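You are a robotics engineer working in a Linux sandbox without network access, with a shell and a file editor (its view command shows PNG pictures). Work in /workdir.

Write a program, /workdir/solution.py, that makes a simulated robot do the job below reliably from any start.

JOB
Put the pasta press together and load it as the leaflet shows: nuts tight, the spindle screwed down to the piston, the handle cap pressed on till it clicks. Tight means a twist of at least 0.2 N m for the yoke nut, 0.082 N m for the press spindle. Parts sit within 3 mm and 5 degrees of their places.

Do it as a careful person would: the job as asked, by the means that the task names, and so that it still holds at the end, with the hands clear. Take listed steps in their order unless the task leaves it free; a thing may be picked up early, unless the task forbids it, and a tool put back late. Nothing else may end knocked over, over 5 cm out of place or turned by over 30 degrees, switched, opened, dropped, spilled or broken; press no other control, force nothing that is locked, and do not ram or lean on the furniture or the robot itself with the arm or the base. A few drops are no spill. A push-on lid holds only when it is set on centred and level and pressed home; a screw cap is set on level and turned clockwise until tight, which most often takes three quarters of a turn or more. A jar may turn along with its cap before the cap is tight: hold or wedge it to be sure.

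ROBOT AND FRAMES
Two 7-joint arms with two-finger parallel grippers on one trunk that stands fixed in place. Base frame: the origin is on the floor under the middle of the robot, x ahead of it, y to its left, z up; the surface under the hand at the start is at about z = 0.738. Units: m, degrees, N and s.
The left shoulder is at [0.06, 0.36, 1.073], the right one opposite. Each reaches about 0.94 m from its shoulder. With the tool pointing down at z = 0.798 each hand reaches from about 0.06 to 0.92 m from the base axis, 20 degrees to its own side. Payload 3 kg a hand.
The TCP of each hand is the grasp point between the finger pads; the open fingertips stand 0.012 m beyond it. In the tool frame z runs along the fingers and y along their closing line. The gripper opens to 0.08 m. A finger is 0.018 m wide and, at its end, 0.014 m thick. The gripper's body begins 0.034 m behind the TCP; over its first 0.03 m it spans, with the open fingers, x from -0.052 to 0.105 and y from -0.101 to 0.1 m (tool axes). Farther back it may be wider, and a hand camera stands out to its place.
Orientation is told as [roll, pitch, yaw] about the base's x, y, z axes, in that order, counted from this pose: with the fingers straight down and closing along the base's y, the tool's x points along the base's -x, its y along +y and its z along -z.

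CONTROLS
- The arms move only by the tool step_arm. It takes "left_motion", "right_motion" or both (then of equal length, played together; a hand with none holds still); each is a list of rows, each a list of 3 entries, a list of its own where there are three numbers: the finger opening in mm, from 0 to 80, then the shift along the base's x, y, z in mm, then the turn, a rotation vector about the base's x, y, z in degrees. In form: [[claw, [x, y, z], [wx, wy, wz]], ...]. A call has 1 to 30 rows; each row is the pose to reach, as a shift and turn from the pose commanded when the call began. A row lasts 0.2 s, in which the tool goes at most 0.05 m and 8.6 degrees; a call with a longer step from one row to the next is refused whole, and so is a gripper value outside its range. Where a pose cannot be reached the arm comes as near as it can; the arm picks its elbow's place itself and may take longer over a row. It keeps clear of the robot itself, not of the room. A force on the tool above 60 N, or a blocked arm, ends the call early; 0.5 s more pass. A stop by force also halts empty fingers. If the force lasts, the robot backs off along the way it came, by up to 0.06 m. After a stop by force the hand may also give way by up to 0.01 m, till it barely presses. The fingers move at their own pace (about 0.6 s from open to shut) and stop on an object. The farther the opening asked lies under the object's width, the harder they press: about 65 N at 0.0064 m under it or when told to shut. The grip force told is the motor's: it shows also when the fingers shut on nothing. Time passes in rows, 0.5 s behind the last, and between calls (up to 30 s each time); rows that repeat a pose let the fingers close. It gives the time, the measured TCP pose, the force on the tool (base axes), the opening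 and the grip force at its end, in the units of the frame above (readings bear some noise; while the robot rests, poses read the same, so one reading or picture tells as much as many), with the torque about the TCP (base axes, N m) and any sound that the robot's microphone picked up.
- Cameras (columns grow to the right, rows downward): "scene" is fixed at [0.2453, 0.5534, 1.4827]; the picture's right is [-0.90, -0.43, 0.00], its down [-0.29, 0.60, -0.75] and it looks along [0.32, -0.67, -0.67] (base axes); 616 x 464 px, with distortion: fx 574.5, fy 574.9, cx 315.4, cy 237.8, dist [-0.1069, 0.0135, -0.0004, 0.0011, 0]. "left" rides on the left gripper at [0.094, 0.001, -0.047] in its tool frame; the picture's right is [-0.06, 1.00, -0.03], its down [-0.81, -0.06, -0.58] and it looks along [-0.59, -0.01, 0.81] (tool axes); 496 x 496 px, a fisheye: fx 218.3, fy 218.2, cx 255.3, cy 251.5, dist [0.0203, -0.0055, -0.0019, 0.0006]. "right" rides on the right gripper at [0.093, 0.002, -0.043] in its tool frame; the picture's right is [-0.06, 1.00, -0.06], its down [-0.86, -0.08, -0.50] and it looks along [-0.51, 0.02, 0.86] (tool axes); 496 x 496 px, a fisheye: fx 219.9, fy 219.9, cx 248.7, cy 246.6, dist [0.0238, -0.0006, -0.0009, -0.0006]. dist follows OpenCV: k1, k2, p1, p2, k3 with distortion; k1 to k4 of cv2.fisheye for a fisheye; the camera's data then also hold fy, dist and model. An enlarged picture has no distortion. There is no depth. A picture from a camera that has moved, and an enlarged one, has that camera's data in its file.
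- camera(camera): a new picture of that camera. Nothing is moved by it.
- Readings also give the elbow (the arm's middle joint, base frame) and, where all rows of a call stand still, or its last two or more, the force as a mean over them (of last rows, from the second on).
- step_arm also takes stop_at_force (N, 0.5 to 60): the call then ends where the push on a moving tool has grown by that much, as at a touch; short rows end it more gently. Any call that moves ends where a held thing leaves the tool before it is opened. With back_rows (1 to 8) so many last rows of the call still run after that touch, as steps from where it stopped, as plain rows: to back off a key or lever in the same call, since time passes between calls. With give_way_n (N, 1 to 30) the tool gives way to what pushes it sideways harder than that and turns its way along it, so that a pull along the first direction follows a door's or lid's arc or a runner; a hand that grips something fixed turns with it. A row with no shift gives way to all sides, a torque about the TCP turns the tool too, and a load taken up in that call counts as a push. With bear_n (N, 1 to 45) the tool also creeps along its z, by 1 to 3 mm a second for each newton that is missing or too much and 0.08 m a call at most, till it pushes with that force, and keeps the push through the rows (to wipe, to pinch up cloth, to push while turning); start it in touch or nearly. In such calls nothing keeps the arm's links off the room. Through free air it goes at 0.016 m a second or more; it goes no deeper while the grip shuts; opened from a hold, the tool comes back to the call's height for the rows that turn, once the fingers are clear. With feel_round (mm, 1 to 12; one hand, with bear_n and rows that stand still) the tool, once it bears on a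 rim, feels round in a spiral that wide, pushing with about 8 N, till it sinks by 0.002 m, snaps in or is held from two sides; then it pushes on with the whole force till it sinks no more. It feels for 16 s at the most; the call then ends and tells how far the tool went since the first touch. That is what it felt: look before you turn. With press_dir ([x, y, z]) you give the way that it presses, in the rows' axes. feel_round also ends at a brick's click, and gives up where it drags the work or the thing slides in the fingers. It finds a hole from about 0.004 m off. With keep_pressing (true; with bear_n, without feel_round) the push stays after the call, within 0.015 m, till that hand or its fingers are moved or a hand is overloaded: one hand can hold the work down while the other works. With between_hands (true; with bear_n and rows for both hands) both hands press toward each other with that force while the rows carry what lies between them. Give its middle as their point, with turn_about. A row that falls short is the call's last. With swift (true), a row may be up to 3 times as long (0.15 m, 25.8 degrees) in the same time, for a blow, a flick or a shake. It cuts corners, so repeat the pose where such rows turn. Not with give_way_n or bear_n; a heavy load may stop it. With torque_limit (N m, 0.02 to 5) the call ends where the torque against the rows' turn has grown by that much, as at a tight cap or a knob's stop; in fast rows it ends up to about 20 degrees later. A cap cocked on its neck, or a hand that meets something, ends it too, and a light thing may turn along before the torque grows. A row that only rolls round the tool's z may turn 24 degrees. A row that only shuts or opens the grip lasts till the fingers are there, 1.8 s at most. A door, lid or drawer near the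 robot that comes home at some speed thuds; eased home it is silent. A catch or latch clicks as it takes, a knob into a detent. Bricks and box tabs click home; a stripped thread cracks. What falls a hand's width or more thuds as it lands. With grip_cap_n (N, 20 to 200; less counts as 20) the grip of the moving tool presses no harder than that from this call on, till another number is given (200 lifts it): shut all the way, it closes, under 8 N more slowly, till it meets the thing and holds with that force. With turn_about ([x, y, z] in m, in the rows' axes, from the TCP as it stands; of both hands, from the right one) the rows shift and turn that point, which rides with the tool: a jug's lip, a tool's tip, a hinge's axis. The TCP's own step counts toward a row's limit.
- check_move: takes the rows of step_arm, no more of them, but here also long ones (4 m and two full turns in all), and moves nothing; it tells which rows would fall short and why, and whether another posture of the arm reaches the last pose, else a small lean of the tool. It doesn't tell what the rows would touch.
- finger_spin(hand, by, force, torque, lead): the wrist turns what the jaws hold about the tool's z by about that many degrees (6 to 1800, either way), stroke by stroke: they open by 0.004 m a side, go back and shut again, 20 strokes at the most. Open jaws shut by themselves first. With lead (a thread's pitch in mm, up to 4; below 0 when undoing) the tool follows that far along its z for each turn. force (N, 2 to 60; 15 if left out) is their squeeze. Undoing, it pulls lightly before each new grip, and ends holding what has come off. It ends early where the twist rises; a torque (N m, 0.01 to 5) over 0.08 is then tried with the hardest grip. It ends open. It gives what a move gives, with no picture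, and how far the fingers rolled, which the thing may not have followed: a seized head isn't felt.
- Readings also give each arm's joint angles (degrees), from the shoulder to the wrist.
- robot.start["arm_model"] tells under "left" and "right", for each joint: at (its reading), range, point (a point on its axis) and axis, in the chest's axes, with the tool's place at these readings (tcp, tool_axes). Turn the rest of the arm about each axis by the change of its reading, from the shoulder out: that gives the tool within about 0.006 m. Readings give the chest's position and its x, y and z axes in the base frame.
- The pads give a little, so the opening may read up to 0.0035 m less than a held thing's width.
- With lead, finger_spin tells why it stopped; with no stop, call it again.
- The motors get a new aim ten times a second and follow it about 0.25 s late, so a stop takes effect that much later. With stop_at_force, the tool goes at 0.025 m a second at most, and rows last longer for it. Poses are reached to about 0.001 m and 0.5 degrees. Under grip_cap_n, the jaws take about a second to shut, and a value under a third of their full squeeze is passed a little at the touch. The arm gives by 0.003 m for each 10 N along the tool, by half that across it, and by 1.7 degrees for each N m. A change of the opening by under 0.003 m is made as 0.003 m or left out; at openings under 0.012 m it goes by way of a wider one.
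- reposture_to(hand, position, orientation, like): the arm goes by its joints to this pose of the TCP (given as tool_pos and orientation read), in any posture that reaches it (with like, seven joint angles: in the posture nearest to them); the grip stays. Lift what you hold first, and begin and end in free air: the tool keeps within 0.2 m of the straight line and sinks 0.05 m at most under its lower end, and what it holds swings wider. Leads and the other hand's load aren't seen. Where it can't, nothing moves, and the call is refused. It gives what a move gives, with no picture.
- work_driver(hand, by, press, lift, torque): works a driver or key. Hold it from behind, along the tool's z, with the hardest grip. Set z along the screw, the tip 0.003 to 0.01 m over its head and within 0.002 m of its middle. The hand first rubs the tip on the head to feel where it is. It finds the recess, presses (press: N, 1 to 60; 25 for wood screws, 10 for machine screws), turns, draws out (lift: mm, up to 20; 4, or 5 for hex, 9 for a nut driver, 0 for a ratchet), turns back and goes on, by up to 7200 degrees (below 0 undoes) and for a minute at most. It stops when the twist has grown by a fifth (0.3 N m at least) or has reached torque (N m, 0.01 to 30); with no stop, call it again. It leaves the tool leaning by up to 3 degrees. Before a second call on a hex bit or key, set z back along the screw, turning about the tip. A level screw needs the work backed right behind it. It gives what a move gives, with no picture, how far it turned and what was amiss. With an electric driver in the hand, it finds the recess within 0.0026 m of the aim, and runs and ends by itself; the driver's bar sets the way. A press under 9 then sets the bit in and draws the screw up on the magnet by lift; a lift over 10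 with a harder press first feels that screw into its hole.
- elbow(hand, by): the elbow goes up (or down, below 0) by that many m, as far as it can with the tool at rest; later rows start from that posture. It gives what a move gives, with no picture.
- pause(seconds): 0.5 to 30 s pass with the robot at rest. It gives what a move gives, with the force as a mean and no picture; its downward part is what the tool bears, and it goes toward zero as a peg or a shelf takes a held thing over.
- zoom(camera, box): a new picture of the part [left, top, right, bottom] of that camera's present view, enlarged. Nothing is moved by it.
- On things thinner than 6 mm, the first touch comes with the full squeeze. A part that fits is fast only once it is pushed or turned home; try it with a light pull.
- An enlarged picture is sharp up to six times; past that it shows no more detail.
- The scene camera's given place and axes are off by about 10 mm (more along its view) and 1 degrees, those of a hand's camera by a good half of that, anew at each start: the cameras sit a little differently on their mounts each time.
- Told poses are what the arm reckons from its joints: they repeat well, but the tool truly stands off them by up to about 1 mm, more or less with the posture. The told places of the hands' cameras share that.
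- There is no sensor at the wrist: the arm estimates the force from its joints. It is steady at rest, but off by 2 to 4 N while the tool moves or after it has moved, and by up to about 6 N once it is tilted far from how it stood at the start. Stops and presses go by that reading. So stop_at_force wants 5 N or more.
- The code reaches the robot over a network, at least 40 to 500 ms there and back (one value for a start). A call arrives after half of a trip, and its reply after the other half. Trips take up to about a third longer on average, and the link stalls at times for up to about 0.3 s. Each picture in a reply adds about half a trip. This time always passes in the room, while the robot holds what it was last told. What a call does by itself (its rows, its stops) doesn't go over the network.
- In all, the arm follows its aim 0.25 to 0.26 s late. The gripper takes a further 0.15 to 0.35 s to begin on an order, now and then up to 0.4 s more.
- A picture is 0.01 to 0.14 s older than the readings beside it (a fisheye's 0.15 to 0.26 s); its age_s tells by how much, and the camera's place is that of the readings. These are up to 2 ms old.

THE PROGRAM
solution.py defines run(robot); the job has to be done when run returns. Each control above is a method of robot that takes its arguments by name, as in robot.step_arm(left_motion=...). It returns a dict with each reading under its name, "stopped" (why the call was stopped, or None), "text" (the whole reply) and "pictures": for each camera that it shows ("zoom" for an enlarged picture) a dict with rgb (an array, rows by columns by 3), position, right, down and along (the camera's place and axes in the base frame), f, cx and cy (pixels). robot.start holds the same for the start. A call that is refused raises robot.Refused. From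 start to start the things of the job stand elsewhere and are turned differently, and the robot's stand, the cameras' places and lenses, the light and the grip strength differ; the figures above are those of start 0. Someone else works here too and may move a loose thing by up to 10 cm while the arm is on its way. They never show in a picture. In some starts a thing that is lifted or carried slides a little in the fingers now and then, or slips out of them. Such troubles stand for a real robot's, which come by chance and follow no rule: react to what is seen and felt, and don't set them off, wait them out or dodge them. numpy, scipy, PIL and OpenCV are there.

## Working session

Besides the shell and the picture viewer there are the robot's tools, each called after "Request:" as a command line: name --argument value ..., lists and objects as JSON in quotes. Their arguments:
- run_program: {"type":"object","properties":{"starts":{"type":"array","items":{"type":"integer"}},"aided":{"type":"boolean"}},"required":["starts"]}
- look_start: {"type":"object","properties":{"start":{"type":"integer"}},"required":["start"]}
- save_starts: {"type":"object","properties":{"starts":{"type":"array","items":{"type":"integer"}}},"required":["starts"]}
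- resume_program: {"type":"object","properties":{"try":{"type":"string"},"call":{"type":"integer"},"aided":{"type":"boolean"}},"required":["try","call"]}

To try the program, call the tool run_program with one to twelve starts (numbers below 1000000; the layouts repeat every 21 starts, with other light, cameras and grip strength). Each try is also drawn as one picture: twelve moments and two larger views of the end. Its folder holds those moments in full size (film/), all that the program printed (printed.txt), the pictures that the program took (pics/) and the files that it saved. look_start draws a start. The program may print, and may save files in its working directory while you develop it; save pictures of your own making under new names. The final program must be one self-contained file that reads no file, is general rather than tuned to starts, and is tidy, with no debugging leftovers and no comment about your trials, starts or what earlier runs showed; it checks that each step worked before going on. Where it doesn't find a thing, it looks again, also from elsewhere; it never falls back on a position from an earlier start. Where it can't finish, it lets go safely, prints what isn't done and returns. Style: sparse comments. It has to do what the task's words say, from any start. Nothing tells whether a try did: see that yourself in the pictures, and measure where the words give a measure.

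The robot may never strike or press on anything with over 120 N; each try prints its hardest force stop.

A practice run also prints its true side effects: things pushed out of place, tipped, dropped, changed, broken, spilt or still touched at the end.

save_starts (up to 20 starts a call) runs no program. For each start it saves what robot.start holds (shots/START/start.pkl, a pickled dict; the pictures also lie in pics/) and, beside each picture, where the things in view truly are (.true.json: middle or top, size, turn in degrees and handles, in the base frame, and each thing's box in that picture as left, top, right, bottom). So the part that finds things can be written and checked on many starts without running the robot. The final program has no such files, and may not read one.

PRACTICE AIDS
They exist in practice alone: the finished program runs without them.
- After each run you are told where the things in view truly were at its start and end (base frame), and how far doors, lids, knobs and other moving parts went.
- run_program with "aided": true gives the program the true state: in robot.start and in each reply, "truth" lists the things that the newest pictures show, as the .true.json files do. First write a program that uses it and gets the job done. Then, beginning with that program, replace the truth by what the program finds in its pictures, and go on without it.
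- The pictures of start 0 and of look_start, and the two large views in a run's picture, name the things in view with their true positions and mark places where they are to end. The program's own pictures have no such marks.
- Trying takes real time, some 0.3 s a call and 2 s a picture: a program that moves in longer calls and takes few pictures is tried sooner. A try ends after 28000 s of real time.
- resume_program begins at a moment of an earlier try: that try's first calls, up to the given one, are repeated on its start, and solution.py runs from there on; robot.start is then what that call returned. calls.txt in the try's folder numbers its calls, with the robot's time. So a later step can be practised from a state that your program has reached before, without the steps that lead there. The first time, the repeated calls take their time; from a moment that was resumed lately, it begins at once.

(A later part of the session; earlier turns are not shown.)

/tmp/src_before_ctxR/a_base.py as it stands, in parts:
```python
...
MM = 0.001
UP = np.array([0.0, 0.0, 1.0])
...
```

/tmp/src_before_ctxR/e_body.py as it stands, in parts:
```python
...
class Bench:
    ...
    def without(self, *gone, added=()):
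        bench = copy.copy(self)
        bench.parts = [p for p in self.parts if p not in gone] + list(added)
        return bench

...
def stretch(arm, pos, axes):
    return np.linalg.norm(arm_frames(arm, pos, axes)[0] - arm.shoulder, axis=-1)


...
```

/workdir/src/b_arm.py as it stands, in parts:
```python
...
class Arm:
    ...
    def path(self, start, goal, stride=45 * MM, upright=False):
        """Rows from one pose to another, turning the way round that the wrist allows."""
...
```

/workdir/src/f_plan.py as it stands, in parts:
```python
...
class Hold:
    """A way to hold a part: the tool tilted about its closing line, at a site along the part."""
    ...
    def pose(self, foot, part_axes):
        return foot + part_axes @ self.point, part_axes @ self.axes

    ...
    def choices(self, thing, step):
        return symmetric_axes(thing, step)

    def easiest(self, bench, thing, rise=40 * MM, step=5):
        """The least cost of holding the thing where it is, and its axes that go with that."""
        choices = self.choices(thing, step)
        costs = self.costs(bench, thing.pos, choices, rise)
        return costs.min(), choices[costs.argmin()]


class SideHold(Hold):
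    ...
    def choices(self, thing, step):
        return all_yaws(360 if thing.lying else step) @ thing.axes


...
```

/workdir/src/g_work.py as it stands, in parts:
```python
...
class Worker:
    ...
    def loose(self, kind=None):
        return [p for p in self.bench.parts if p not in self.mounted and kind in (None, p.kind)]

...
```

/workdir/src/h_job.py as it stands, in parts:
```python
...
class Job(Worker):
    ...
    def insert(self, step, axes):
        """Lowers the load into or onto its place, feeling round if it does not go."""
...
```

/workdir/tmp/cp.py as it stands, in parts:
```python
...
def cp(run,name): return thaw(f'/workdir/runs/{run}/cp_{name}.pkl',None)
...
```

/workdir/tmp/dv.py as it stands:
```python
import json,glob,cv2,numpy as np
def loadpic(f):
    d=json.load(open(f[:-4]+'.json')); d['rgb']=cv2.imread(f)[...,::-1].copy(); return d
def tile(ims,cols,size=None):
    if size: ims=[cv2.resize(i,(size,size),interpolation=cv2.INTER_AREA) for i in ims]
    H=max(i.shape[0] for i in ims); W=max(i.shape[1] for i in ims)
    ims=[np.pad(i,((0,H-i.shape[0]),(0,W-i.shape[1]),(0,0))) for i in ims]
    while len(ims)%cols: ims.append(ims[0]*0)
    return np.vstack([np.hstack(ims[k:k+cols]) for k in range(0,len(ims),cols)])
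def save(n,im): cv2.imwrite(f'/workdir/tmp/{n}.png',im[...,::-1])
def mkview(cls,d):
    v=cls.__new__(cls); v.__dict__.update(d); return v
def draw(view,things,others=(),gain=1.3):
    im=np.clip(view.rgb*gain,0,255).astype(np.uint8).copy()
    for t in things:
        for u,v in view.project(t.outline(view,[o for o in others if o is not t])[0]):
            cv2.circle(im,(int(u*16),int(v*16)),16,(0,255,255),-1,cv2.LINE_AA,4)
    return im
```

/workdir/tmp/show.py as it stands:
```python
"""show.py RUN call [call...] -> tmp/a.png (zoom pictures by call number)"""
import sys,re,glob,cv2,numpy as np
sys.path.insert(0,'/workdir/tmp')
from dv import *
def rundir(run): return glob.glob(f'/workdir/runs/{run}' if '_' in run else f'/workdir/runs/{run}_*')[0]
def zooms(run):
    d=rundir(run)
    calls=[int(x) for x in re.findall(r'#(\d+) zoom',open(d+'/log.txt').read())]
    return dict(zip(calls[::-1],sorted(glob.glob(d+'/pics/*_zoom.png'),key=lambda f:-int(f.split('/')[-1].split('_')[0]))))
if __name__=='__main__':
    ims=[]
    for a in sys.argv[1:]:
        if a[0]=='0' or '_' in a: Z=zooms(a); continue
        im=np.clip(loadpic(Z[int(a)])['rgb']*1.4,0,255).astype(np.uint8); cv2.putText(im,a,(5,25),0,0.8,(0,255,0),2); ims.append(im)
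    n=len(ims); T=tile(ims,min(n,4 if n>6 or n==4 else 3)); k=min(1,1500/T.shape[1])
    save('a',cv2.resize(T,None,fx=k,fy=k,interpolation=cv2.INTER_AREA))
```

```bash
cd /workdir && sed -n 1,270p src/h_job.py
```

```text
# ---------------------------------------------------------------- the job

# Per screwed part: the thread's pitch in mm, and twists in N m, of which the first that the pads can give is used.
THREADS = {'nut': (1.25, (0.3, 0.25, 0.21)), 'spindle': (6, (0.2, 0.15, 0.1))}
NUDGES = [yawed(angle) @ (radius, 0, 0) for radius, step in ((0, 180), (1.3, 90), (2.6, 45)) for angle in range(0, 360, step)]
FIRM = 48


class Job(Worker):
    """Brings all parts within grasp, then mounts them in the leaflet's order."""

    @property
    def step(self):
        return STEPS[len(self.mounted)]

    def ways(self, part):
        return ways_to_hold(self.arms, part)

    def awkwardness(self, part, bench=None):
        return route((bench or self.bench).without(part), self.ways(part), part).cost

    def outlook(self):
        """Per loose part: its step, and the bench as it will be by then."""
        bench, outlook = self.bench, {}
        for step in STEPS[len(self.mounted):]:
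            alike = [part for part in self.loose(step.kind) if part not in outlook]
            part = min(alike, key=lambda p: self.awkwardness(p, bench)) if len(alike) > 1 else alike[0]
            outlook[part] = step, bench.without(part)
            home, yaws = seated(bench.stand, step, step.home), range(-48, 49, 24) if step.kind == 'handle' else [0]
            bench = bench.without(part, added=[home.moved(home.pos, yawed(yaw) @ home.axes) for yaw in yaws])
        return outlook

    def plan_relay(self, part, use=None):
        """A route that takes a part to a free spot, from which it can be used now or else mounted in its turn."""
        bench = later = self.bench.without(part)
        picks = [Route(0, self.grip, None, None), Route(30, self.hold, None, None)]
        if part is not self.load:
            picks = picks_of(bench, self.ways(part), part)
        if part.lying:
            return plan_righting(bench, self.arms, part, picks)
        if not (use or part.slant):
            step, later = self.outlook()[part]
            use = mounting(later, step)
        return relay(bench, picks[:4], free_spots(bench, part), lambda there: route(later, self.ways(part), there, use, 15).cost)

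    def put_aside(self, part, plan=None):
        """Takes a part to a handier place on the table."""
        way, there = plan or self.plan_relay(part)
        if there is None:
            raise Trouble(f'the {part.kind} cannot be moved')
        if part is not self.load:
            self.pick_up(part, way)
        self.set_down(there, way.put)

    def fetch(self, parts, ways, use):
        """Picks up the handiest of the parts, by way of the table where that gives a better grip."""
        for relays in range(3):
            way, part = min(((route(self.bench.without(p), ways, p, use(p)), p) for p in parts), key=lambda pair: pair[0].cost)
            if way.cost > 30:
                plan, moved = min(((self.plan_relay(p, use(p)), p) for p in parts), key=lambda pair: pair[0][0].cost)
                if plan[0].cost + 12 * (1 + relays) < way.cost:
                    self.put_aside(moved, plan)
                    continue
            if way.cost < np.inf:
                self.pick_up(part, way)
                return way
        raise Trouble(f'the {parts[0].kind} cannot be gripped where it is')

    def roll_over(self, part):
        """Rolls a part off its edge with the shut fingers."""
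        way = route(self.bench.without(part), self.ways(part), part)
        if way.cost == np.inf:
            raise Trouble(f'the {part.kind} cannot be rolled off its edge')
        log('ROLL', part.kind, way.cost, way.hold.tilt, way.hold.site)  # dev
        self.work_with(way.hold.arm)
        arm, (pos, axes) = self.arm, way.hold.pose(part.pos, way.taken)
        self.travel(pos + 30 * MM * UP, axes, claw=0)
        self.feel(arm.path((arm.pos, arm.axes), (pos, axes), 2 * MM), SNAG)
        self.feel(arm.path((arm.pos, arm.axes), (arm.pos - 25 * MM * at_height(part.axes[:, 2], 0), axes), 2 * MM), SNAG)
        self.rise(40 * MM)
        self.astray.append(part)
        self.search()

    def stand_up(self, part):
        """Does the next thing that gets a fallen part back on its foot."""
        if self.awkwardness(part) > AWKWARD + 10:
            lump = part.tipped(at_height(part.middle, part.rim[:, 2].min()), 0, 2)
            if part.lying and part.kind in ('nut', 'cap') and self.awkwardness(lump) < np.inf:
                part.pos, part.axes = lump.pos, lump.axes
            elif self.bring_within_grasp(part):
                return
        if part.on_edge:
            return self.roll_over(part)
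        plan = self.plan_relay(part)
        if part.lying and part.kind not in ONE_WAY_UP:
            part.reverse()
            if (other := self.plan_relay(part))[0].cost < plan[0].cost:
                plan = other
            else:
                part.reverse()
        plain = [hold for hold in self.ways(part) if part.slant == 180 and not hold.tilt and bool(hold.site) == part.shape.long]
        way = route(self.bench.without(part), plain, part)
        log('RIGHTING', part.kind, plan[0].cost, plan[1] and plan[1].slant, way.cost)  # dev
        if way.cost < AWKWARD:
            self.pick_up(part, way)
            self.hand_over()
            self.put_aside(part)
        else:
            self.put_aside(part, plan)
        self.confirm(part)

    def right_the_fallen(self):
        for _ in range(12):
            if not (fallen := [part for part in self.loose() if not part.upright]):
                return
            self.stand_up(min(fallen, key=self.awkwardness))
        raise Trouble(f'the {fallen[0].kind} cannot be stood up')

    # Raking parts out from behind the stand

    def push(self, part, push):
        arm = self.arm
        stroke = plan_stroke(self.bench.without(part, self.load), self.hold, part, push)
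        shaft, gap = stroke.axes[:, 2], 5 * MM * unit(stroke.way)
        log('PUSH', part.kind, push, stroke.cost, heading(stroke.way), np.degrees(np.arccos(min(1, shaft[2]))))  # dev
        self.travel(*self.grip.pose(stroke.start - gap + 0.09 * shaft, stroke.axes))
        self.inspect_load()
        if self.has_shifted(6):
            raise Trouble('the pillar has shifted in the fingers')
        if self.sight(part) is False:
            return self.confirm(part)
        start = first_touch(part, push, shaft, self.bench.table)
        blocked = self.feel(self.rows_through(stroke.axes, (start - gap + 0.08 * shaft, 5), (start - gap, 5)))
        if not blocked:
            self.sight(part, reach=3)
            start = first_touch(part, push, shaft, self.bench.table)
            self.feel(self.rows_through(stroke.axes, (start - gap, 2), (start + stroke.way, 3)))
            there = pushed(part, push, np.clip((self.carried().pos - start) @ stroke.way / push.length ** 2, 0, 1))
            part.pos, part.axes = there.pos, there.axes
            arm.move(arm.pos - gap)
        seen = self.sight(part, reach=12)
        self.glide(self.way_to(arm.pos + 0.09 * shaft, arm.axes))
        if not (seen or self.sight(part, reach=12)):
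            self.confirm(part)

    def rakes(self, pillar):
        """What it costs to get the pillar into each hold that serves for raking."""
        ways = holds(self.arms, pillar.kind, pillar.scale, (0, 18, -18))
        if self.load:
            return {hold: REGRIP * (hold is not self.hold) for hold in ways}
        return {hold: min(route(self.bench.without(pillar), [hold], pillar).cost, REGRIP) / 2 for hold in ways}

    def rake_out(self, part, pillar, plan):
        for _ in range(20):
            hold, push = plan[0]
            if self.load and hold is not self.hold:
                self.put_aside(pillar)
            if not self.load:
                self.fetch([pillar], [hold], lambda _: lambda other: (0 if other.arm is hold.arm else np.inf, None))
            bench = self.bench.without(part, pillar)
            if plan_stroke(bench, hold, part, push).cost < np.inf:
                self.push(part, push)
            if self.awkwardness(part, bench) < AWKWARD - 2:
                break
            plan = plan[1:]
            if not plan or not raking_works(bench, self.arms, part, plan):
                plan = plan_raking(bench, self.arms, part, self.rakes(pillar), 600)
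                log('REPLAN', plan and [(h.arm.side[0], h.tilt, *p[:2]) for h, p in plan])  # dev
            if not plan:
                break
        self.put_aside(pillar)

    def free_a_rake(self, part, bench):
        """Takes the last mounted part off again if that leads to a rake for the part, and tells whether it did."""
        rake = max((k for k, p in enumerate(self.mounted) if p.kind in ON_BOARD), default=0)
        if not rake or not plan_raking(bench.without(*self.mounted[rake:]), self.arms, part, self.rakes(self.mounted[rake]), 400):
            return False
        self.dismount()
        return True

    def bring_within_grasp(self, part):
        """Does the next thing that helps to get at a part, and tells whether there was any."""
        if self.awkwardness(part) < AWKWARD:
            (self.roll_over if part.on_edge else self.put_aside)(part)
            return True
        movable = []
        while more := [p for p in self.loose() if p not in movable and p is not part
                       and self.awkwardness(p, self.bench.without(*movable)) < AWKWARD]:
            movable += more
        bench, plan = self.bench.without(part), []
        pillar = min((p for p in movable if p.kind in ON_BOARD and p.upright), default=None,
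                     key=lambda p: (p.kind != 'pillar', self.awkwardness(p)))
        if not can_grip(bench.without(*movable), self.arms, part):
            if pillar is None:
                return self.free_a_rake(part, bench.without(*movable))
            bench = bench.without(pillar)
            plan = (plan_raking(bench, self.arms, part, self.rakes(pillar), 60)
                    or plan_raking(bench.without(*movable), self.arms, part, self.rakes(pillar), 1200))
            log('RAKE', part.kind, plan and [(h.arm.side[0], h.tilt, *p[:2]) for h, p in plan])  # dev
            if not plan:
                return False
        in_the_way = hindrances(bench, self.arms, part, plan, movable)
        for other in in_the_way:
            self.bring_within_grasp(other)
        if plan:
            self.rake_out(part, pillar, plan)
        return bool(plan or in_the_way)

    def prepare(self):
        """Moves the parts that no hand could grip once their turn has come."""
        for _ in range(16):
            stuck = [part for part, (_, later) in self.outlook().items() if self.awkwardness(part, later) > AWKWARD]
            log('STUCK', [p.kind for p in stuck])  # dev
            if not any(self.bring_within_grasp(part) for part in sorted(stuck, key=self.awkwardness)):
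                return

    # Mounting

    def line_up(self, step):
        """The stand, shifted as the camera sees the piece that the load goes on to."""
        stand = self.bench.stand
        guide = next((part for part in self.mounted if part.kind == step.guide), Thing(step.guide, stand.scale, stand.pos, stand.axes))
        spots = [stand.world([x, 0, step.entry - 4]) for x in ((-ROD_X, ROD_X) if step.kind == 'yoke' else (step.x,))]
        views = [self.arm.zoom(spot, {'stand': 90, 'barrel': 40, 'yoke': 45}.get(step.guide, 24) * MM) for spot in spots]
        ways = [shift(*way) for way in zip(np.eye(3), (1.2, 1.2, 0.5))] + [swing(UP, 60, 0.3)] * (step.kind == 'yoke')
        seen = fit(guide, views, ways, 3, self.others(guide))
        seen = stand.moved(stand.pos + seen.pos - guide.pos, seen.axes @ guide.axes.T @ stand.axes) if seen.score > 0.2 else stand
        log('guide', (seen.pos - stand.pos) @ stand.axes / MM, seen.yaw - stand.yaw, fit(guide, views, ways, 3, self.others(guide)).score)  # dev
        return seen.moved(at_height(seen.pos, stand.pos[2]))

    def height_of_load(self):
        return self.bench.stand.local(self.carried().pos)[2]

    def bring_over(self, step, axes):
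        """Carries the load low as far as the stand, and then up over its place."""
        arm, stand = self.arm, self.bench.stand
        pos, axes = self.grip.pose(stand.world([step.x, 0, hover(step)]), axes)
        beside = at_height(stand.pos, arm.pos[2]) + 0.2 * unit(at_height(arm.pos - stand.pos, 0))
        if apart(arm.pos, stand.pos) > 0.19:
            self.cross(beside, yawed(heading(beside - arm.shoulder) - heading(pos - arm.shoulder)) @ axes)
        self.travel(pos, axes)

    def insert(self, step, axes):
        """Lowers the load into or onto its place, feeling round if it does not go."""
        self.bring_over(step, axes)
        for nudge in NUDGES:
            self.inspect_load()
            if self.has_shifted():
                raise Trouble(f'the {step.kind} has shifted in the fingers')
            stand = self.line_up(step)
            over, inside, near, end = (stand.world([step.x + nudge[0], nudge[1], z]) for z in (
                step.entry + 5, max(step.entry - 8, step.down), min(step.down + 5, max(step.entry - 8, step.down)),
                step.down - (0 if step.slack > 8 else 5)))
            rows = self.rows_through(axes, (over, 5))
            self.glide(rows + rows[-1:] * 2)
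            self.readings['sounds'] = ''
            touched = self.feel(self.rows_through(axes, (inside, 1.2), (near, 5 if step.kind == 'pillar' else 2), (end, 1)))
            short = self.height_of_load() - step.down
            if step.kind != 'dough' and step.down + short < step.entry - 1.2 and (short > step.slack or step.kind == 'piston'):
                self.arm.press(short * stand.scale, FIRM if step.kind == 'piston' else SNAG)
            short = self.height_of_load() - step.down
            log('foot', stand.local(self.carried().pos), step.down, touched)  # dev
            if short < step.slack and (short > -3.5 or step.kind == 'spindle'):
                return
            self.lift_off(step)
        raise Trouble(f'the {step.kind} does not go into its place')

    def gauge(self, part, step, height, reach=5):
```

```bash
cd /workdir && sed -n 271,520p src/h_job.py
```

```text
        """The height at which a picture shows the part on the stand, or None."""
        guess = part.moved(self.bench.stand.world([step.x, 0, height]))
        top = guess.world([0, 0, max(guess.shape.height - 30, guess.shape.height / 2)])
        view = self.arm.zoom(top, min(guess.reach + 15 * MM, 0.06))
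        ways = [shift(UP, 0.4 * reach), shift([1, 0, 0], 0.6), shift([0, 1, 0], 0.6)] + [swing(UP, 80, 1)] * bool(guess.shape.long)
        seen = fit(guess, [view], ways, reach, [self.bench.stand] + self.mounted)
        log('gauge', step.kind, self.bench.stand.local(seen.pos), height, seen.score)  # dev
        return self.bench.stand.local(seen.pos)[2] if seen.score > 0.55 * LOOKS[step.kind].fit else None

    def screw_down(self, step):
        arm, scale = self.arm, self.bench.stand.scale
        pitch, twists = THREADS[step.kind]
        pos, axes = arm.pos, arm.axes
        top = height = self.height_of_load()
        idle = 0
        while idle < 2 * len(twists):
            angle = int(np.clip(360 * (height - step.home) / pitch + 120, 120, 720 if pitch < 4 else 360))
            tight = arm.spin(angle, min(pitch, 4), twists[idle // 2])
            expected = max(step.home, height - pitch * angle / 360)
            seen = self.gauge(self.load, step, expected, reach=7) or expected
            idle += seen > height - 0.3
            height = seen
            if tight and height < step.home + 2.8:
                return
            if tight:
                self.unscrew(step)
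                raise Trouble(f'the {step.kind} is stuck on its thread')
            arm.claw = self.hold.opening
            arm.move(pos - (top - height) * scale * UP, axes, stride=5 * MM, rest=2)
        raise Trouble(f'the {step.kind} does not get tight')

    def unscrew(self, step):
        pitch, twists = THREADS[step.kind]
        for _ in range(4):
            self.arm.spin(-1800, -min(pitch, 4), 2 * twists[0])
            if self.holding():
                break
        self.arm.set_claw(0, rows=3)

    def take_again(self, part, step):
        """Grips a part that sits on the stand."""
        bench = self.bench.without(part)
        way = route(bench, self.ways(part), part, mounting(bench, step))
        if way.cost == np.inf:
            raise Trouble(f'the {part.kind} cannot be gripped where it is')
        self.take_hold(part, way._replace(taken=way.put) if step.kind in SCREWED else way)

    def lift_off(self, step):
        self.rise((hover(step) - self.height_of_load()) * self.bench.stand.scale)

    def dismount(self):
        part = self.mounted.pop()
        self.take_again(part, self.step)
        if part.kind in SCREWED:
            self.unscrew(self.step)
        self.lift_off(self.step)
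        self.inspect_load()
        self.put_aside(part)

    def press_home(self, part, step):
        """Presses on a part's top with the shut fingers."""
        way = route(self.bench.without(part), self.ways(part), seated(self.bench.stand, step, step.home))
        if way.cost == np.inf:
            raise Trouble(f'the {step.kind} cannot be pressed home')
        self.work_with(way.hold.arm)
        arm, axes = self.arm, way.taken @ way.hold.axes
        pos = self.bench.stand.world([step.x, 0, step.home + 0.5 + part.shape.height]) - 12 * MM * axes[:, 2]
        self.travel(pos + 32 * MM * UP, axes)
        arm.set_claw(0, rows=4)
        self.feel(arm.path((arm.pos, arm.axes), (pos, axes), 1.5 * MM))
        arm.press(arm.measured()[0][2] - pos[2] + 3 * MM * (step.kind == 'cap'), FIRM + 4, till_click=step.kind == 'cap')
        self.rise(30 * MM)
        arm.set_claw(80 * MM, rows=3)

    def has_entered(self, part, step):
        """Whether a part is so far in its place that it need not be lifted again."""
        x, y, height = self.bench.stand.local(part.pos)
        limit = step.entry - 2 if step.kind in SCREWED + ('piston', 'cap') else step.home + 3
        return np.hypot(x - step.x, y) < 3.5 and step.home - 3 < height < limit and not part.slant

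    def mount(self):
        step, parts = self.step, self.loose(self.step.kind)
        part = next((part for part in parts if self.has_entered(part, step)), None)
        if not part:
            if min(map(self.awkwardness, parts)) > 2 * AWKWARD:
                self.prepare()
            self.right_the_fallen()
            if self.step is not step:
                return
            way = self.fetch(parts, self.ways(parts[0]), lambda part: mounting(self.bench.without(part), step))
            part = self.load
            self.insert(step, way.put)
            if step.kind == 'cap':
                self.arm.press(4 * MM, FIRM, till_click=True)
        elif step.kind in SCREWED:
            self.take_again(part, step)
        if step.kind in SCREWED:
            self.screw_down(step)
        if self.load:
            self.let_go()
            self.check(part, step)
        for presses_left in (2, 1, 0):
            proud = self.bench.stand.local(part.pos)[2] - step.home
            if abs(proud) < (2 if step.kind == 'piston' and presses_left else 3) and (step.kind != 'cap' or self.arm.clicked()):
                break
            if step.kind not in ('piston', 'cap') or not presses_left:
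                raise Trouble(f'the {step.kind} is not home')
            self.press_home(part, step)
            self.check(part, step)
        part.pos = seated(self.bench.stand, step, step.home).pos
        if step.kind == 'spindle':
            view = self.arm.zoom(part.world([0, 0, 104]), 26 * MM)
            square = square_of(fit(part, [view], SLIDE + [shift(UP, 0.5)], 3), [view])
            part.axes = yawed(self.bench.stand.yaw + wrap(square.yaw - self.bench.stand.yaw, 90))
            log('square ends', wrap(square.yaw - self.bench.stand.yaw, 90), square.score)  # dev
        self.mounted.append(part)
        self.readings['sounds'] = ''

    def barrel_filled(self):
        """Whether the barrel's mouth is about as light as its wall; it is dark when empty."""
        barrel = next(part for part in self.mounted if part.kind == 'barrel')
        view = self.arm.zoom(barrel.world([0, 0, 85]), 45 * MM)
        eye = barrel.local(view.pos)
        top, wall = np.vstack([ring(radius, 80)[:, :3] for radius in (4, 9, 14)]), ring(25.4, 80)[:, :3]
        in_mouth = np.linalg.norm((top + (eye - top) * 20 / (eye[2] - 80))[:, :2], axis=1)
        shown = top[in_mouth < max(18, in_mouth.min() + 2)], wall[wall @ unit(at_height(eye, 0)) > 15]
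        mouth, outside = (np.median(view.sample(view.rgb, view.project(barrel.world(p))[None])[0, :, 1]) + 8 for p in shown)
        log('mouth', mouth, outside, len(shown[0]), eye)  # dev
        return mouth > 0.4 * outside

    def check(self, part, step):
        """Notes the height at which the part sits now that it is let go."""
        stand, height = self.bench.stand, None
        if step.kind == 'dough':
            self.rise(20 * MM)
            height = self.gauge(part, step, step.down) or (self.barrel_filled() and step.home)
        else:
            for _ in range(3):
                if height := self.gauge(part, step, step.home) or self.gauge(part, step, stand.local(part.pos)[2]):
                    break
                self.rise(25 * MM)
        if not height:
            self.miss(part)
        part.pos = stand.world([step.x, 0, height])

    # Seeing it through

    def search_place(self, part, step):
        """Looks whether a part that went astray has landed on its place."""
        bench = self.bench.without(*self.astray)
        poses = [part.moved(bench.stand.world([step.x, 0, z])) for z in np.arange(step.home, step.entry + 5, 7)]
        views = self.circle(poses[-1].pos - 0.1 * UP, (poses[0].middle + poses[-1].middle) / 2,
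                            part.reach + (poses[-1].pos - poses[0].pos)[2] / 2 + 15 * MM)
        fits = [fit(pose, views, level_ways(pose) + [shift(UP)], 4, bench.things) for pose in poses]
        seen = rated(max(fits, key=score_of), views, bench, 1)
        log('ON PLACE?', part.kind, bench.stand.local(seen.pos), seen.score)  # dev
        if part.kind == 'dough' and (seen.score < 0.6 or bench.stand.local(seen.pos)[2] < step.down - 15):
            seen = poses[0]
            seen.score = self.barrel_filled()
        if seen.score > 0.6:
            part.pos, part.axes = seen.pos, seen.axes
            self.astray.remove(part)

    def unload(self):
        """Gets the hand empty and in free air."""
        self.arm.trust_readings()
        self.arm.untwist()
        if self.load and not self.holding():
            lost = self.carried()
            self.load.pos, self.load.axes = lost.pos, yawed(lost.yaw)
            self.astray.append(self.load)
            self.load = None
        if self.load and self.has_entered(self.carried(), self.step):
            self.let_go()
        if self.load:
            self.put_aside(self.load)
        self.rise(60 * MM)

    def recover(self):
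        """Frees the hand, finds what went astray and stands up what has fallen."""
        self.unload()
        if not self.bench:
            return
        for part in list(self.astray):
            if part.kind == self.step.kind and apart(part.pos, self.bench.stand.world([self.step.x, 0, 0])) < 25 * MM:
                self.search_place(part, self.step)
        self.search()
        self.right_the_fallen()

    def persist(self, action):
        """Does a thing, recovering from troubles unless the same one keeps coming."""
        troubles = Counter()
        while True:
            try:
                if troubles:
                    self.recover()
                return action()
            except Exception as trouble:
                log('TROUBLE', _tb.format_exc().strip().split('\n')[-1] if isinstance(trouble, Trouble) else 'BUG: ' + repr(_tb.format_exc()))  # dev
                self.bench and checkpoint(self, f'trouble{self.arm.robot.n}')  # dev
                troubles[str(trouble)] += 1
                if troubles[str(trouble)] > (1 if isinstance(trouble, Lost) else 7):
                    raise

    def carry_out(self):
        if not self.bench:  # dev
          self.persist(self.survey)
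          checkpoint(self, 'survey')  # dev
        self.persist(self.prepare)
        for _ in range(2 * len(STEPS)):
            checkpoint(self, f'{len(self.mounted)}')  # dev
            self.persist(self.mount)
            if len(self.mounted) == len(STEPS):
                return
        raise Trouble('a part stays out of reach')

    def withdraw(self):
        """Lets go of any load where it is supported, and takes both hands clear."""
        if self.load:
                self.unload()
        if self.load:
            self.feel(self.way_to(at_height(self.arm.pos, self.bench.table), self.arm.axes))
            self.let_go()
        for arm in sorted(self.arms, key=lambda arm: arm is not self.arm):
            self.park(arm)


def run(robot):
    robot = Spy(robot)  # dev
    job = Job(robot)
    job = resumed(job, robot)  # dev
    try:
        job.carry_out()
        print('The pasta press is put together and loaded.')
    except Exception as trouble:
        print(f'Not done: {", ".join(step.kind for step in STEPS[len(job.mounted):])}; {trouble}.')
    try:
        final_look(job)  # dev
        job.withdraw()
    except Exception as trouble:
        print(f'The hands are not clear; {trouble}.')
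```

```bash
cd /workdir && cp -r src /tmp/src_before_ctxS && cat tmp/cp.py tmp/ed.py && cat > tmp/t20.py <<'EOF'
import sys; sys.path.insert(0,'tmp')
from cp import *
import cp as C
S=C.S if hasattr(C,'S') else None
job=cp('062_start106','trouble218')
part=job.loose('barrel')[0]
print(part.pos, part.scale)
arm=job.arms[0]
for tilt in (40,45,50,55,60):
  for back in (0,7,10):
    out=[]
    for sg in (1,-1):
        h=Hold(arm,'barrel',part.scale,sg*tilt)
        h.point[:2]-=back*MM*h.axes[:2,2]
        ch=h.choices(part,5); pos,axes=h.pose(part.pos,ch)
        out.append((round(stretch(arm,pos,axes).min(),4), round(stretch(arm,pos+0.04*UP,axes).min(),4), round(h.easiest(job.bench.without(part),part)[0],1)))
    print(tilt,back,out)
EOF
python tmp/t20.py
```

```text
"""load a checkpoint offline: from cp import *; j=cp('025_start9','trouble66')"""
import os,sys,glob
os.environ['OMP_NUM_THREADS']=os.environ['OPENBLAS_NUM_THREADS']='1'
sys.path.insert(0,'/workdir/tmp')
from dv import *
os.chdir('/workdir/tmp')
_src=''.join(open(f).read() for f in sorted(glob.glob('/workdir/src/*.py')))+open('/workdir/tmp/dev.py').read()
G={'__name__':'sol'}; exec(compile(_src,'/workdir/solution.py','exec'),G); globals().update({k:v for k,v in G.items() if not k.startswith('__')})
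G['log']=lambda *a:print(*[round(float(x), 2) if isinstance(x, (float, np.floating)) else x for x in a])
def cp(run,name): return thaw(f'/workdir/runs/{run}/cp_{name}.pkl',None)
from show import zooms
def pic(run,call,arm): return View(loadpic(zooms(run)[call]),arm.mount)
def sub(f, *pairs):
    p='/workdir/src/'+f if '/' not in f else f; s=open(p).read()
    for a,b in zip(pairs[::2],pairs[1::2]):
        assert s.count(a)==1,(f,s.count(a),a[:70])
        s=s.replace(a,b)
    open(p,'w').write(s)
def between(f, start, end, new):
    p='/workdir/src/'+f; s=open(p).read()
    assert s.count(start)==1,(f,s.count(start),start)
    i=s.index(start); j=s.index(end,i+1) if end else len(s)
    open(p,'w').write(s[:i]+new+s[j:])
[0.94 0.1  0.74] 0.000961939604563892
40 0 [(np.float64(0.7292), np.float64(0.7223), np.float64(inf)), (np.float64(0.7292), np.float64(0.7223), np.float64(inf))]
40 7 [(np.float64(0.7248), np.float64(0.7179), np.float64(inf)), (np.float64(0.7248), np.float64(0.7179), np.float64(inf))]
40 10 [(np.float64(0.7229), np.float64(0.716), np.float64(inf)), (np.float64(0.7229), np.float64(0.716), np.float64(inf))]
45 0 [(np.float64(0.725), np.float64(0.7171), np.float64(inf)), (np.float64(0.725), np.float64(0.7171), np.float64(inf))]
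45 7 [(np.float64(0.7202), np.float64(0.7123), np.float64(inf)), (np.float64(0.7202), np.float64(0.7123), np.float64(inf))]
45 10 [(np.float64(0.7182), np.float64(0.7102), np.float64(inf)), (np.float64(0.7182), np.float64(0.7102), np.float64(inf))]
50 0 [(np.float64(0.7231), np.float64(0.7142), np.float64(inf)), (np.float64(0.7231), np.float64(0.7142), np.float64(inf))]
50 7 [(np.float64(0.7179), np.float64(0.7089), np.float64(inf)), (np.float64(0.7179), np.float64(0.7089), np.float64(inf))]
50 10 [(np.float64(0.7157), np.float64(0.7067), np.float64(inf)), (np.float64(0.7157), np.float64(0.7067), np.float64(inf))]
55 0 [(np.float64(0.7231), np.float64(0.7134), np.float64(inf)), (np.float64(0.7231), np.float64(0.7134), np.float64(inf))]
55 7 [(np.float64(0.7177), np.float64(0.7079), np.float64(inf)), (np.float64(0.7177), np.float64(0.7079), np.float64(inf))]
55 10 [(np.float64(0.7154), np.float64(0.7055), np.float64(inf)), (np.float64(0.7154), np.float64(0.7055), np.float64(inf))]
60 0 [(np.float64(0.7232), np.float64(0.7135), np.float64(inf)), (np.float64(0.7232), np.float64(0.7135), np.float64(inf))]
60 7 [(np.float64(0.7177), np.float64(0.7079), np.float64(inf)), (np.float64(0.7177), np.float64(0.7079), np.float64(inf))]
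60 10 [(np.float64(0.7153), np.float64(0.7054), np.float64(inf)), (np.float64(0.7153), np.float64(0.7054), np.float64(inf))]
```

```bash
cd /workdir && tmp/build final && wc solution.py && sed -n 1,470p solution.py
```

```text
  2488  15053 122796 solution.py
"""Assembles and loads the pasta press, guided by the two hand cameras and by touch."""
import contextlib
import copy
import functools
import heapq
import itertools
from collections import Counter, defaultdict, namedtuple

import cv2
import numpy as np
from scipy import ndimage
from scipy.optimize import least_squares
from scipy.spatial.transform import Rotation

MM = 0.001
UP = np.array([0.0, 0.0, 1.0])
FINGERS_DOWN = np.diag([-1.0, 1.0, -1.0])


class Trouble(Exception):
    """A step did not work out."""


class Blocked(Trouble):
    """An arm did not get where it was sent."""


class Lost(Trouble):
    """A part was not found."""


def first(items):
    return items[0]


def score_of(thing):
    return thing.score


def unit(v):
    return v / np.maximum(np.linalg.norm(v, axis=-1, keepdims=True), 1e-12)


def turn(rotvec):
    return Rotation.from_rotvec(np.asarray(rotvec, float), degrees=True).as_matrix()


def turn_of(matrix):
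    return Rotation.from_matrix(matrix).as_rotvec(degrees=True)


def yawed(angle):
    return turn([0, 0, angle])


def all_yaws(step):
    return turn(np.outer(np.arange(0, 360, step), UP))


def heading(v):
    return float(np.degrees(np.arctan2(v[1], v[0])))


def wrap(angle, period=360.0):
    return (angle + period / 2) % period - period / 2


def at_height(p, z):
    return np.array([p[0], p[1], z])


def apart(p, q):
    return float(np.hypot(p[0] - q[0], p[1] - q[1]))


# ---------------------------------------------------------------- pictures

class View:
    """A picture of a hand camera; mount corrects the told camera pose (shift, turn)."""

    def __init__(self, picture, mount):
        self.rgb = np.ascontiguousarray(picture['rgb'])
        self.told_pos = np.array(picture['position'], float)
        u, _, vt = np.linalg.svd(np.column_stack([picture[k] for k in ('right', 'down', 'along')]))
        self.told_axes = u @ vt
        self.focal = np.array([picture['f'], picture.get('fy') or picture['f']], float)
        self.centre = np.array([picture['cx'], picture['cy']], float) - 0.5
        self.fisheye = picture.get('model') == 'fisheye'
        if self.fisheye:
            self.lens = np.r_[np.asarray(picture['dist'], float)[::-1], 1.0]
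        self.slopes = {}
        self.remount(mount)

    def remount(self, mount):
        self.pos = self.told_pos + self.told_axes @ mount[:3]
        self.axes = self.told_axes @ turn(mount[3:])

    def project(self, points):
        p = (points - self.pos) @ self.axes
        if self.fisheye:
            r = np.maximum(np.hypot(p[..., 0], p[..., 1]), 1e-9)
            angle = np.minimum(np.arctan2(r, p[..., 2]), 1.5)
            gain = angle * np.polyval(self.lens, angle ** 2) / r
        else:
            gain = 1 / np.maximum(p[..., 2], 1e-4)
        return p[..., :2] * gain[..., None] * self.focal + self.centre

    def sees(self, points, past_fingers=True):
        """Whether points lie in the picture and clear of the hand's own outline."""
        px = self.project(points)
        size = np.array(self.rgb.shape[1::-1])
        inside = np.all((px > 2) & (px < size - 3), axis=-1)
        if self.fisheye:
            inside &= np.linalg.norm(px - self.centre, axis=-1) < 0.485 * size[0]
        p = (points - self.pos) @ self.axes
        inside &= p[..., 1] < 0.9 * p[..., 2]
        if past_fingers:
            inside &= (p[..., 1] < 0.25 * p[..., 2]) | (np.abs(p[..., 0]) < 0.28 * p[..., 2])
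        return inside

    def sample(self, image, px):
        px = np.asarray(px, np.float32)
        return cv2.remap(image, px[..., 0], px[..., 1], cv2.INTER_LINEAR, borderMode=cv2.BORDER_REPLICATE)

    def gradient(self, sigma, glint):
        """Colour contrast across columns and across rows, without bright streaks narrower than glint."""
        if (sigma, glint) not in self.slopes:
            image = cv2.morphologyEx(self.rgb, cv2.MORPH_OPEN, cv2.getStructuringElement(cv2.MORPH_ELLIPSE, (glint, glint)))
            image = blur(np.log(image.astype(np.float32) + 20), sigma)
            gain = 2.5 * np.hypot(sigma, 0.9) / 8
            self.slopes = dict(list(self.slopes.items())[-3:])
            self.slopes[sigma, glint] = [cv2.Sobel(image, cv2.CV_32F, dx, 1 - dx, scale=gain) for dx in (1, 0)]
        return self.slopes[sigma, glint]


class Grid:
    """Level raster; rows run along x, columns along y."""

    def __init__(self, low, high, step):
        self.low, self.step = np.array(low[:2], float), step
        self.shape = tuple(np.ceil((np.array(high[:2]) - self.low) / step).astype(int))

    def points(self, z):
        return self.place(np.moveaxis(np.indices(self.shape), 0, -1), z)

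    def place(self, cells, z):
        xy = self.low + np.asarray(cells) * self.step
        return np.concatenate([xy, np.broadcast_to(z, xy.shape[:-1])[..., None]], axis=-1)

    def cell(self, points):
        cells = np.rint((np.asarray(points)[..., :2] - self.low) / self.step).astype(int)
        cells = np.clip(cells, 0, np.array(self.shape) - 1)
        return cells[..., 0], cells[..., 1]


def blur(image, sigma):
    return cv2.GaussianBlur(image, (0, 0), sigma)


def peak_offset(before, peak, after):
    return np.clip(0.5 * (before - after) / np.minimum(before - 2 * peak + after, -1e-9), -1, 1)


# ---------------------------------------------------------------- camera calibration

def table_matches(views, height, step, reach):
    """Pairs of table points that two views show with the same grain."""
    middle = np.mean([v.pos for v in views], axis=0)
    grid = Grid(middle - [0.27, 0.36, 0], middle + [0.33, 0.36, 0], step)
    points = grid.points(height)
    half, span = 11, int(np.ceil(reach / step))
    wide = half + span
    maps = []
    for view in views:
        grey = np.log(view.sample(view.rgb, view.project(points)).mean(axis=2, dtype=np.float32) + 10)
        grain = blur(grey, 0.9) - blur(grey, 4)
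        plain = view.sees(points) & (unit(view.pos - points)[..., 2] > 0.6)
        if reach < 20 * MM:
            plain &= np.abs(grain) < 0.2
        maps.append((np.clip(grain, -0.06, 0.06), ndimage.minimum_filter(plain, 2 * half + 1)))
    matches = []
    for a, b in itertools.combinations(range(len(views)), 2):
        both = maps[a][1] & maps[b][1]
        cells = []
        for i, j in itertools.product(*(range(wide, n - wide, 2 * half) for n in grid.shape)):
            if not both[i, j]:
                continue
            score = cv2.matchTemplate(maps[b][0][i - wide:i + wide + 1, j - wide:j + wide + 1],
                                      maps[a][0][i - half:i + half + 1, j - half:j + half + 1],
                                      cv2.TM_CCOEFF_NORMED)
            _, best, _, (v, u) = cv2.minMaxLoc(score)
            if best > 0.7 and 0 < u < 2 * span and 0 < v < 2 * span:
                cells.append([i, j, i + u - span + peak_offset(*score[u - 1:u + 2, v]),
                              j + v - span + peak_offset(*score[u, v - 1:v + 2])])
        if cells:
            cells = np.array(cells)
            rays = [(grid.place(c, height) - views[k].pos) @ views[k].axes
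                    for k, c in ((a, cells[:, :2]), (b, cells[:, 2:]))]
            matches.append((a, b, *rays))
    return matches


def calibrate(views, height):
    """The camera's mount and the table's height at which all views agree on the table's grain."""
    def on_table(view, rays, z):
        d = rays @ view.axes.T
        return view.pos[:2] + d[:, :2] * ((z - view.pos[2]) / d[:, 2:])

    def apply(x):
        mount = np.r_[x[:3] * MM, x[3:6] / 10]
        for view in views:
            view.remount(mount)
        return mount, height + x[6] * MM

    def misfit(x, matches):
        _, z = apply(x)
        gaps = [on_table(views[a], p, z) - on_table(views[b], q, z) for a, b, p, q in matches]
        nearer = np.mean([v.told_pos[2] - height for v in views]) / np.mean([v.pos[2] - z for v in views])
        return np.r_[np.concatenate(gaps).ravel() * nearer / MM, x / 30]

    x = np.zeros(7)
    for step, reach, scale in ((3, 48, 2.0), (2, 10, 0.7), (1.3, 4, 0.4)):
        matches = table_matches(views, apply(x)[1], step * MM, reach * MM)
        if sum(len(m[2]) for m in matches) < 40:
            raise Trouble('the hand camera sees too little of the table')
        for soft in (4 * scale, scale):
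            x = least_squares(misfit, x, loss='cauchy', f_scale=soft, args=(matches,), xtol=1e-4).x
    return apply(x)


# ---------------------------------------------------------------- arms

def attitude(yaw, lean=(0, 0, 0)):
    """Tool axes: fingers down, turned by yaw, then leant by a level rotation vector."""
    return turn(lean) @ yawed(yaw) @ FINGERS_DOWN


def lean_of(axes):
    axis = np.cross(-UP, axes[:, 2])
    return unit(axis) * np.degrees(np.arctan2(np.linalg.norm(axis), -axes[2, 2]))


def yaw_of(axes):
    return heading(-(turn(-lean_of(axes)) @ axes)[:, 0])


def stacked(rows):
    return [np.array(stack) for stack in zip(*rows)]


def rows_between(start, goal, spin, stride, upright):
    """Rows of position and axes that yaw by spin on the way; upright lets the lean yaw along."""
    yaws = yaw_of(start[1]), yaw_of(start[1]) + spin
    leans = [yawed(-yaw * upright) @ lean_of(axes) for yaw, (_, axes) in zip(yaws, (start, goal))]
    angle = np.hypot(spin, 1.3 * np.linalg.norm(leans[1] - leans[0]))
    count = max(1, int(np.ceil(max(np.linalg.norm(goal[0] - start[0]) / stride, angle / 7.5))))
    pace = np.r_[0.3, 0.7, np.ones(count - 2), 0.7, 0.3] if count > 1 and stride > 5 * MM else np.ones(count)
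    rows = []
    for share in np.cumsum(pace) / count:
        pos, yaw, lean = (a + (b - a) * share for a, b in ((start[0], goal[0]), yaws, leans))
        rows.append((pos, attitude(yaw, yawed(yaw * upright) @ lean)))
    return rows


class Arm:
    """One arm with its gripper and camera; pos and axes follow the commanded pose."""

    def __init__(self, robot, readings, side):
        self.robot, self.readings, self.side = robot, readings, side
        self.sign = 1 if side == 'left' else -1
        self.model = {k: np.array(v, float) for k, v in robot.start['arm_model'][side].items()}
        self.shoulder = self.model['point'][0] + readings['chest position']
        self.pos, self.axes = self.measured()
        self.settled, self.resting = 1, True
        self.claw = 80 * MM
        self.mount = np.zeros(6)
        self.lens = View(robot.start['pictures'][side], self.mount)
        self.bracket = (self.lens.told_pos - self.pos) @ self.axes, self.axes.T @ self.lens.told_axes

    def read(self, name):
        return np.array(self.readings[f'{self.side}_{name}'], float)

    def measured(self):
        spin = Rotation.from_euler('xyz', self.read('orientation'), degrees=True).as_matrix()
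        return self.read('tool_pos'), spin @ FINGERS_DOWN

    def call(self, control, **arguments):
        reply = getattr(self.robot, control)(**arguments)
        self.readings.update({k: v for k, v in reply.items() if k != 'pictures'})
        self.readings['sounds'] += str(reply.get('heard') or '')
        return reply

    def trust_readings(self, share=1.0):
        pos, axes = self.measured()
        pos = pos - self.give()
        self.pos = self.pos + share * (pos - self.pos)
        self.axes = turn(share * turn_of(axes @ self.axes.T)) @ self.axes
        if share == 1.0:
            self.settled = 1

    def give(self):
        force = self.read('contact_force')
        if np.linalg.norm(force) < 4:
            return np.zeros(3)
        return 0.15 * MM * (force + self.axes[:, 2] * (force @ self.axes[:, 2]))

    def play(self, poses, free=True, **options):
        """Runs (position, axes) rows; free tells that the hand ends up touching nothing."""
        rows = [[self.claw / MM, ((p - self.pos) / MM).tolist(), turn_of(a @ self.axes.T).tolist()] for p, a in poses]
        reply = self.call('step_arm', **{f'{self.side}_motion': rows}, **options)
        self.pos, self.axes = poses[-1]
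        self.resting = False
        astray = np.linalg.norm(self.measured()[0] - self.give() - self.pos) > 3 * MM
        if reply['stopped'] or astray or {'bear_n', 'give_way_n'} & set(options):
            self.trust_readings()
        elif free:
            self.settled = min(self.settled + 1, 6)
            self.trust_readings(1 / self.settled)
        return reply['stopped']

    def path(self, start, goal, stride=45 * MM, upright=False):
        """Rows from one pose to another, turning the way round that the wrist allows."""
        spin = wrap(yaw_of(goal[1]) - yaw_of(start[1]))
        ways = []
        for angle in (spin, spin - np.copysign(360, spin)):
            rows = rows_between(start, goal, angle, stride, upright)
            ways.append((wrist_angles(self, *stacked(rows))[0].max() + 5 * len(ways), rows))
            if ways[0][0] < 165:
                break
        return min(ways, key=first)[1]

    def move(self, pos, axes=None, stride=45 * MM, rest=0, **options):
        rows = self.path((self.pos, self.axes), (np.array(pos, float), self.axes if axes is None else axes), stride)
        return self.follow(rows + rows[-1:] * rest, **options)

    def follow(self, rows, **options):
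        """Runs any number of rows, and tells why they were stopped, if they were."""
        while rows:
            batch, rows = rows[:22], rows[22:]
            stopped = self.play(self.path((self.pos, self.axes), batch[0])[:-1] + batch, **options)
            pos, axes = batch[-1]
            if stopped or np.linalg.norm(pos - self.pos) > 30 * MM or np.linalg.norm(turn_of(axes @ self.axes.T)) > 12:
                return stopped or 'the arm fell short'
        return None

    def pose_at(self, joints):
        pos, axes = self.model['tcp'], np.eye(3)
        for point, axis, angle in list(zip(self.model['point'], self.model['axis'], joints - self.model['at']))[::-1]:
            spin = turn(axis * angle)
            pos, axes = point + spin @ (pos - point), spin @ axes
        return pos, axes

    def reposture(self, pos, axes, joints):
        orientation = Rotation.from_matrix(axes @ FINGERS_DOWN).as_euler('xyz', degrees=True)
        with contextlib.suppress(self.robot.Refused):
            self.call('reposture_to', hand=self.side, position=pos.tolist(), orientation=orientation.tolist(),
                      like=joints.tolist())
            self.pos, self.axes, self.settled, self.resting = pos, axes, 3, False

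    def raise_elbow(self):
        """Brings the elbow straight up, as the clearances are reckoned, with the tool nearly at rest."""
        def misfit(joints, swivel):
            pos, axes = self.pose_at(joints)
            return np.r_[(pos - here[0]) / MM, 5 * turn_of(axes @ here[1].T), joints[2] - swivel]

        joints = self.read('joint angles')
        here = self.pose_at(joints)
        for swivel in np.linspace(joints[2], 0, int((abs(joints[2]) + 45) / 25))[1:]:
            joints = least_squares(misfit, joints, args=(swivel,)).x
            self.reposture(self.pos, self.axes, joints)

    def untwist(self):
        """Takes an arm that has wound itself up back to its plain posture."""
        joints = self.read('joint angles')
        if abs(joints[2]) > 50 or abs(joints[4]) > 120 or np.abs(joints[6] - self.model['range'][6]).min() < 2:
            self.reposture(at_height(self.pos, max(self.pos[2], self.shoulder[2])), attitude(heading(self.pos - self.shoulder)),
                           np.r_[joints[:2], 0, joints[3], 0, 75, 0])

    def set_claw(self, opening, rows=1, **options):
        self.claw = float(np.clip(opening, 0, 80 * MM))
        self.play([(self.pos, self.axes)] * rows, free=False, **options)
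        return float(self.read('opening'))

    def squeeze(self):
        """The grip force as a mean of several readings."""
        forces = []
        for _ in range(3):
            self.call('pause', seconds=0.5)
            forces.append(self.read('grip_force'))
        return float(np.mean(forces))

    def grasp(self, width, soft):
        """Shuts the jaws; on a soft thing, which a long stroke would crush, only so far that they just hold it."""
        if not soft:
            self.set_claw(0, rows=5)
            return
        wide = self.claw
        for attempt in range(8):
            ready = width + (0.2 - 0.3 * min(attempt, 5)) * MM
            self.set_claw(wide)
            opening = self.set_claw(min(self.set_claw(ready, rows=2), ready) - 2 * MM)
            if self.squeeze() > 1.3 - 0.06 * attempt:
                break
        self.claw = min(self.claw, opening + MM)

    def nudge(self, step):
        return self.move(self.pos + step, stride=2 * MM, rest=2, free=False)

    def press(self, depth, limit, till_click=False):
        """Presses down by depth, or as far as the limit of force allows, and takes the force off again."""
        start, asked = self.measured()[0], np.zeros(3)
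        for _ in range(30):
            short, force = depth - (start - self.measured()[0])[2], self.read('contact_force')
            if short < 0.4 * MM or force[2] > limit or (till_click and self.clicked()):
                break
            step = at_height(0.15 * MM * force * (np.abs(force) > 2), -min(short, (5 if force[2] < limit - 12 else 2) * MM))
            asked += step
            if self.nudge(step):
                break
        slack = self.measured()[0] - start - asked
        if self.read('contact_force')[2] > 3:
            self.move(self.pos + slack, stride=4 * MM, rest=3, free=False)
        self.trust_readings()

    def clicked(self):
        return any(sound in self.readings['sounds'] for sound in ('snap', 'click'))

    def spin(self, angle, lead, torque):
        """Turns what lies between the fingers, and tells whether the twist rose to the torque."""
        reply = self.call('finger_spin', hand=self.side, by=angle, force=25, lead=lead, torque=torque)
        self.claw, self.resting = float(self.read('opening')), False
        self.trust_readings()
        return 'torque asked' in str(reply['stopped'])

    def camera_at(self, pos, axes):
        self.lens.told_pos, self.lens.told_axes = pos + axes @ self.bracket[0], axes @ self.bracket[1]
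        self.lens.remount(self.mount)
        return self.lens

    def come_to_rest(self):
        for _ in range(4):
            if self.resting:
                break
            pos, axes = self.measured()
            self.call('pause', seconds=0.5)
            self.resting = (np.linalg.norm(self.measured()[0] - pos) < 0.2 * MM
                            and np.linalg.norm(turn_of(self.measured()[1] @ axes.T)) < 0.12)

    def enlarge(self, low, high):
        self.come_to_rest()
        box = np.r_[np.maximum(low, 0), np.minimum(high, self.lens.rgb.shape[1::-1])]
        reply = self.call('zoom', camera=self.side, box=[int(round(v)) for v in box])
        return View(reply['pictures']['zoom'], self.mount)

    def overview(self):
        """A wide picture of what lies under and ahead of the hand."""
        lens = self.camera_at(*self.measured())
        middle = lens.project(lens.pos + lens.axes[:, 2] - UP)
        middle[1] = max(middle[1], lens.centre[1] - 0.3 * lens.focal[1])
        return self.enlarge(middle - 0.6 * lens.focal, middle + 0.6 * lens.focal)

    def zoom(self, centre, radius):
        """An enlarged picture of a ball round a point."""
        lens = self.camera_at(*self.measured())
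        sight = unit(centre - lens.pos)
        across = unit(np.cross(lens.axes[:, 1], sight))
        px = lens.project(centre + radius * np.array([across, -across, np.cross(sight, across), np.cross(across, sight)]))
        middle = np.clip((px.min(axis=0) + px.max(axis=0)) / 2, 30, np.array(lens.rgb.shape[1::-1]) - 30)
        half = np.clip(np.ptp(px, axis=0) / 2, 28, 130)
        return self.enlarge(middle - half, middle + half)
```

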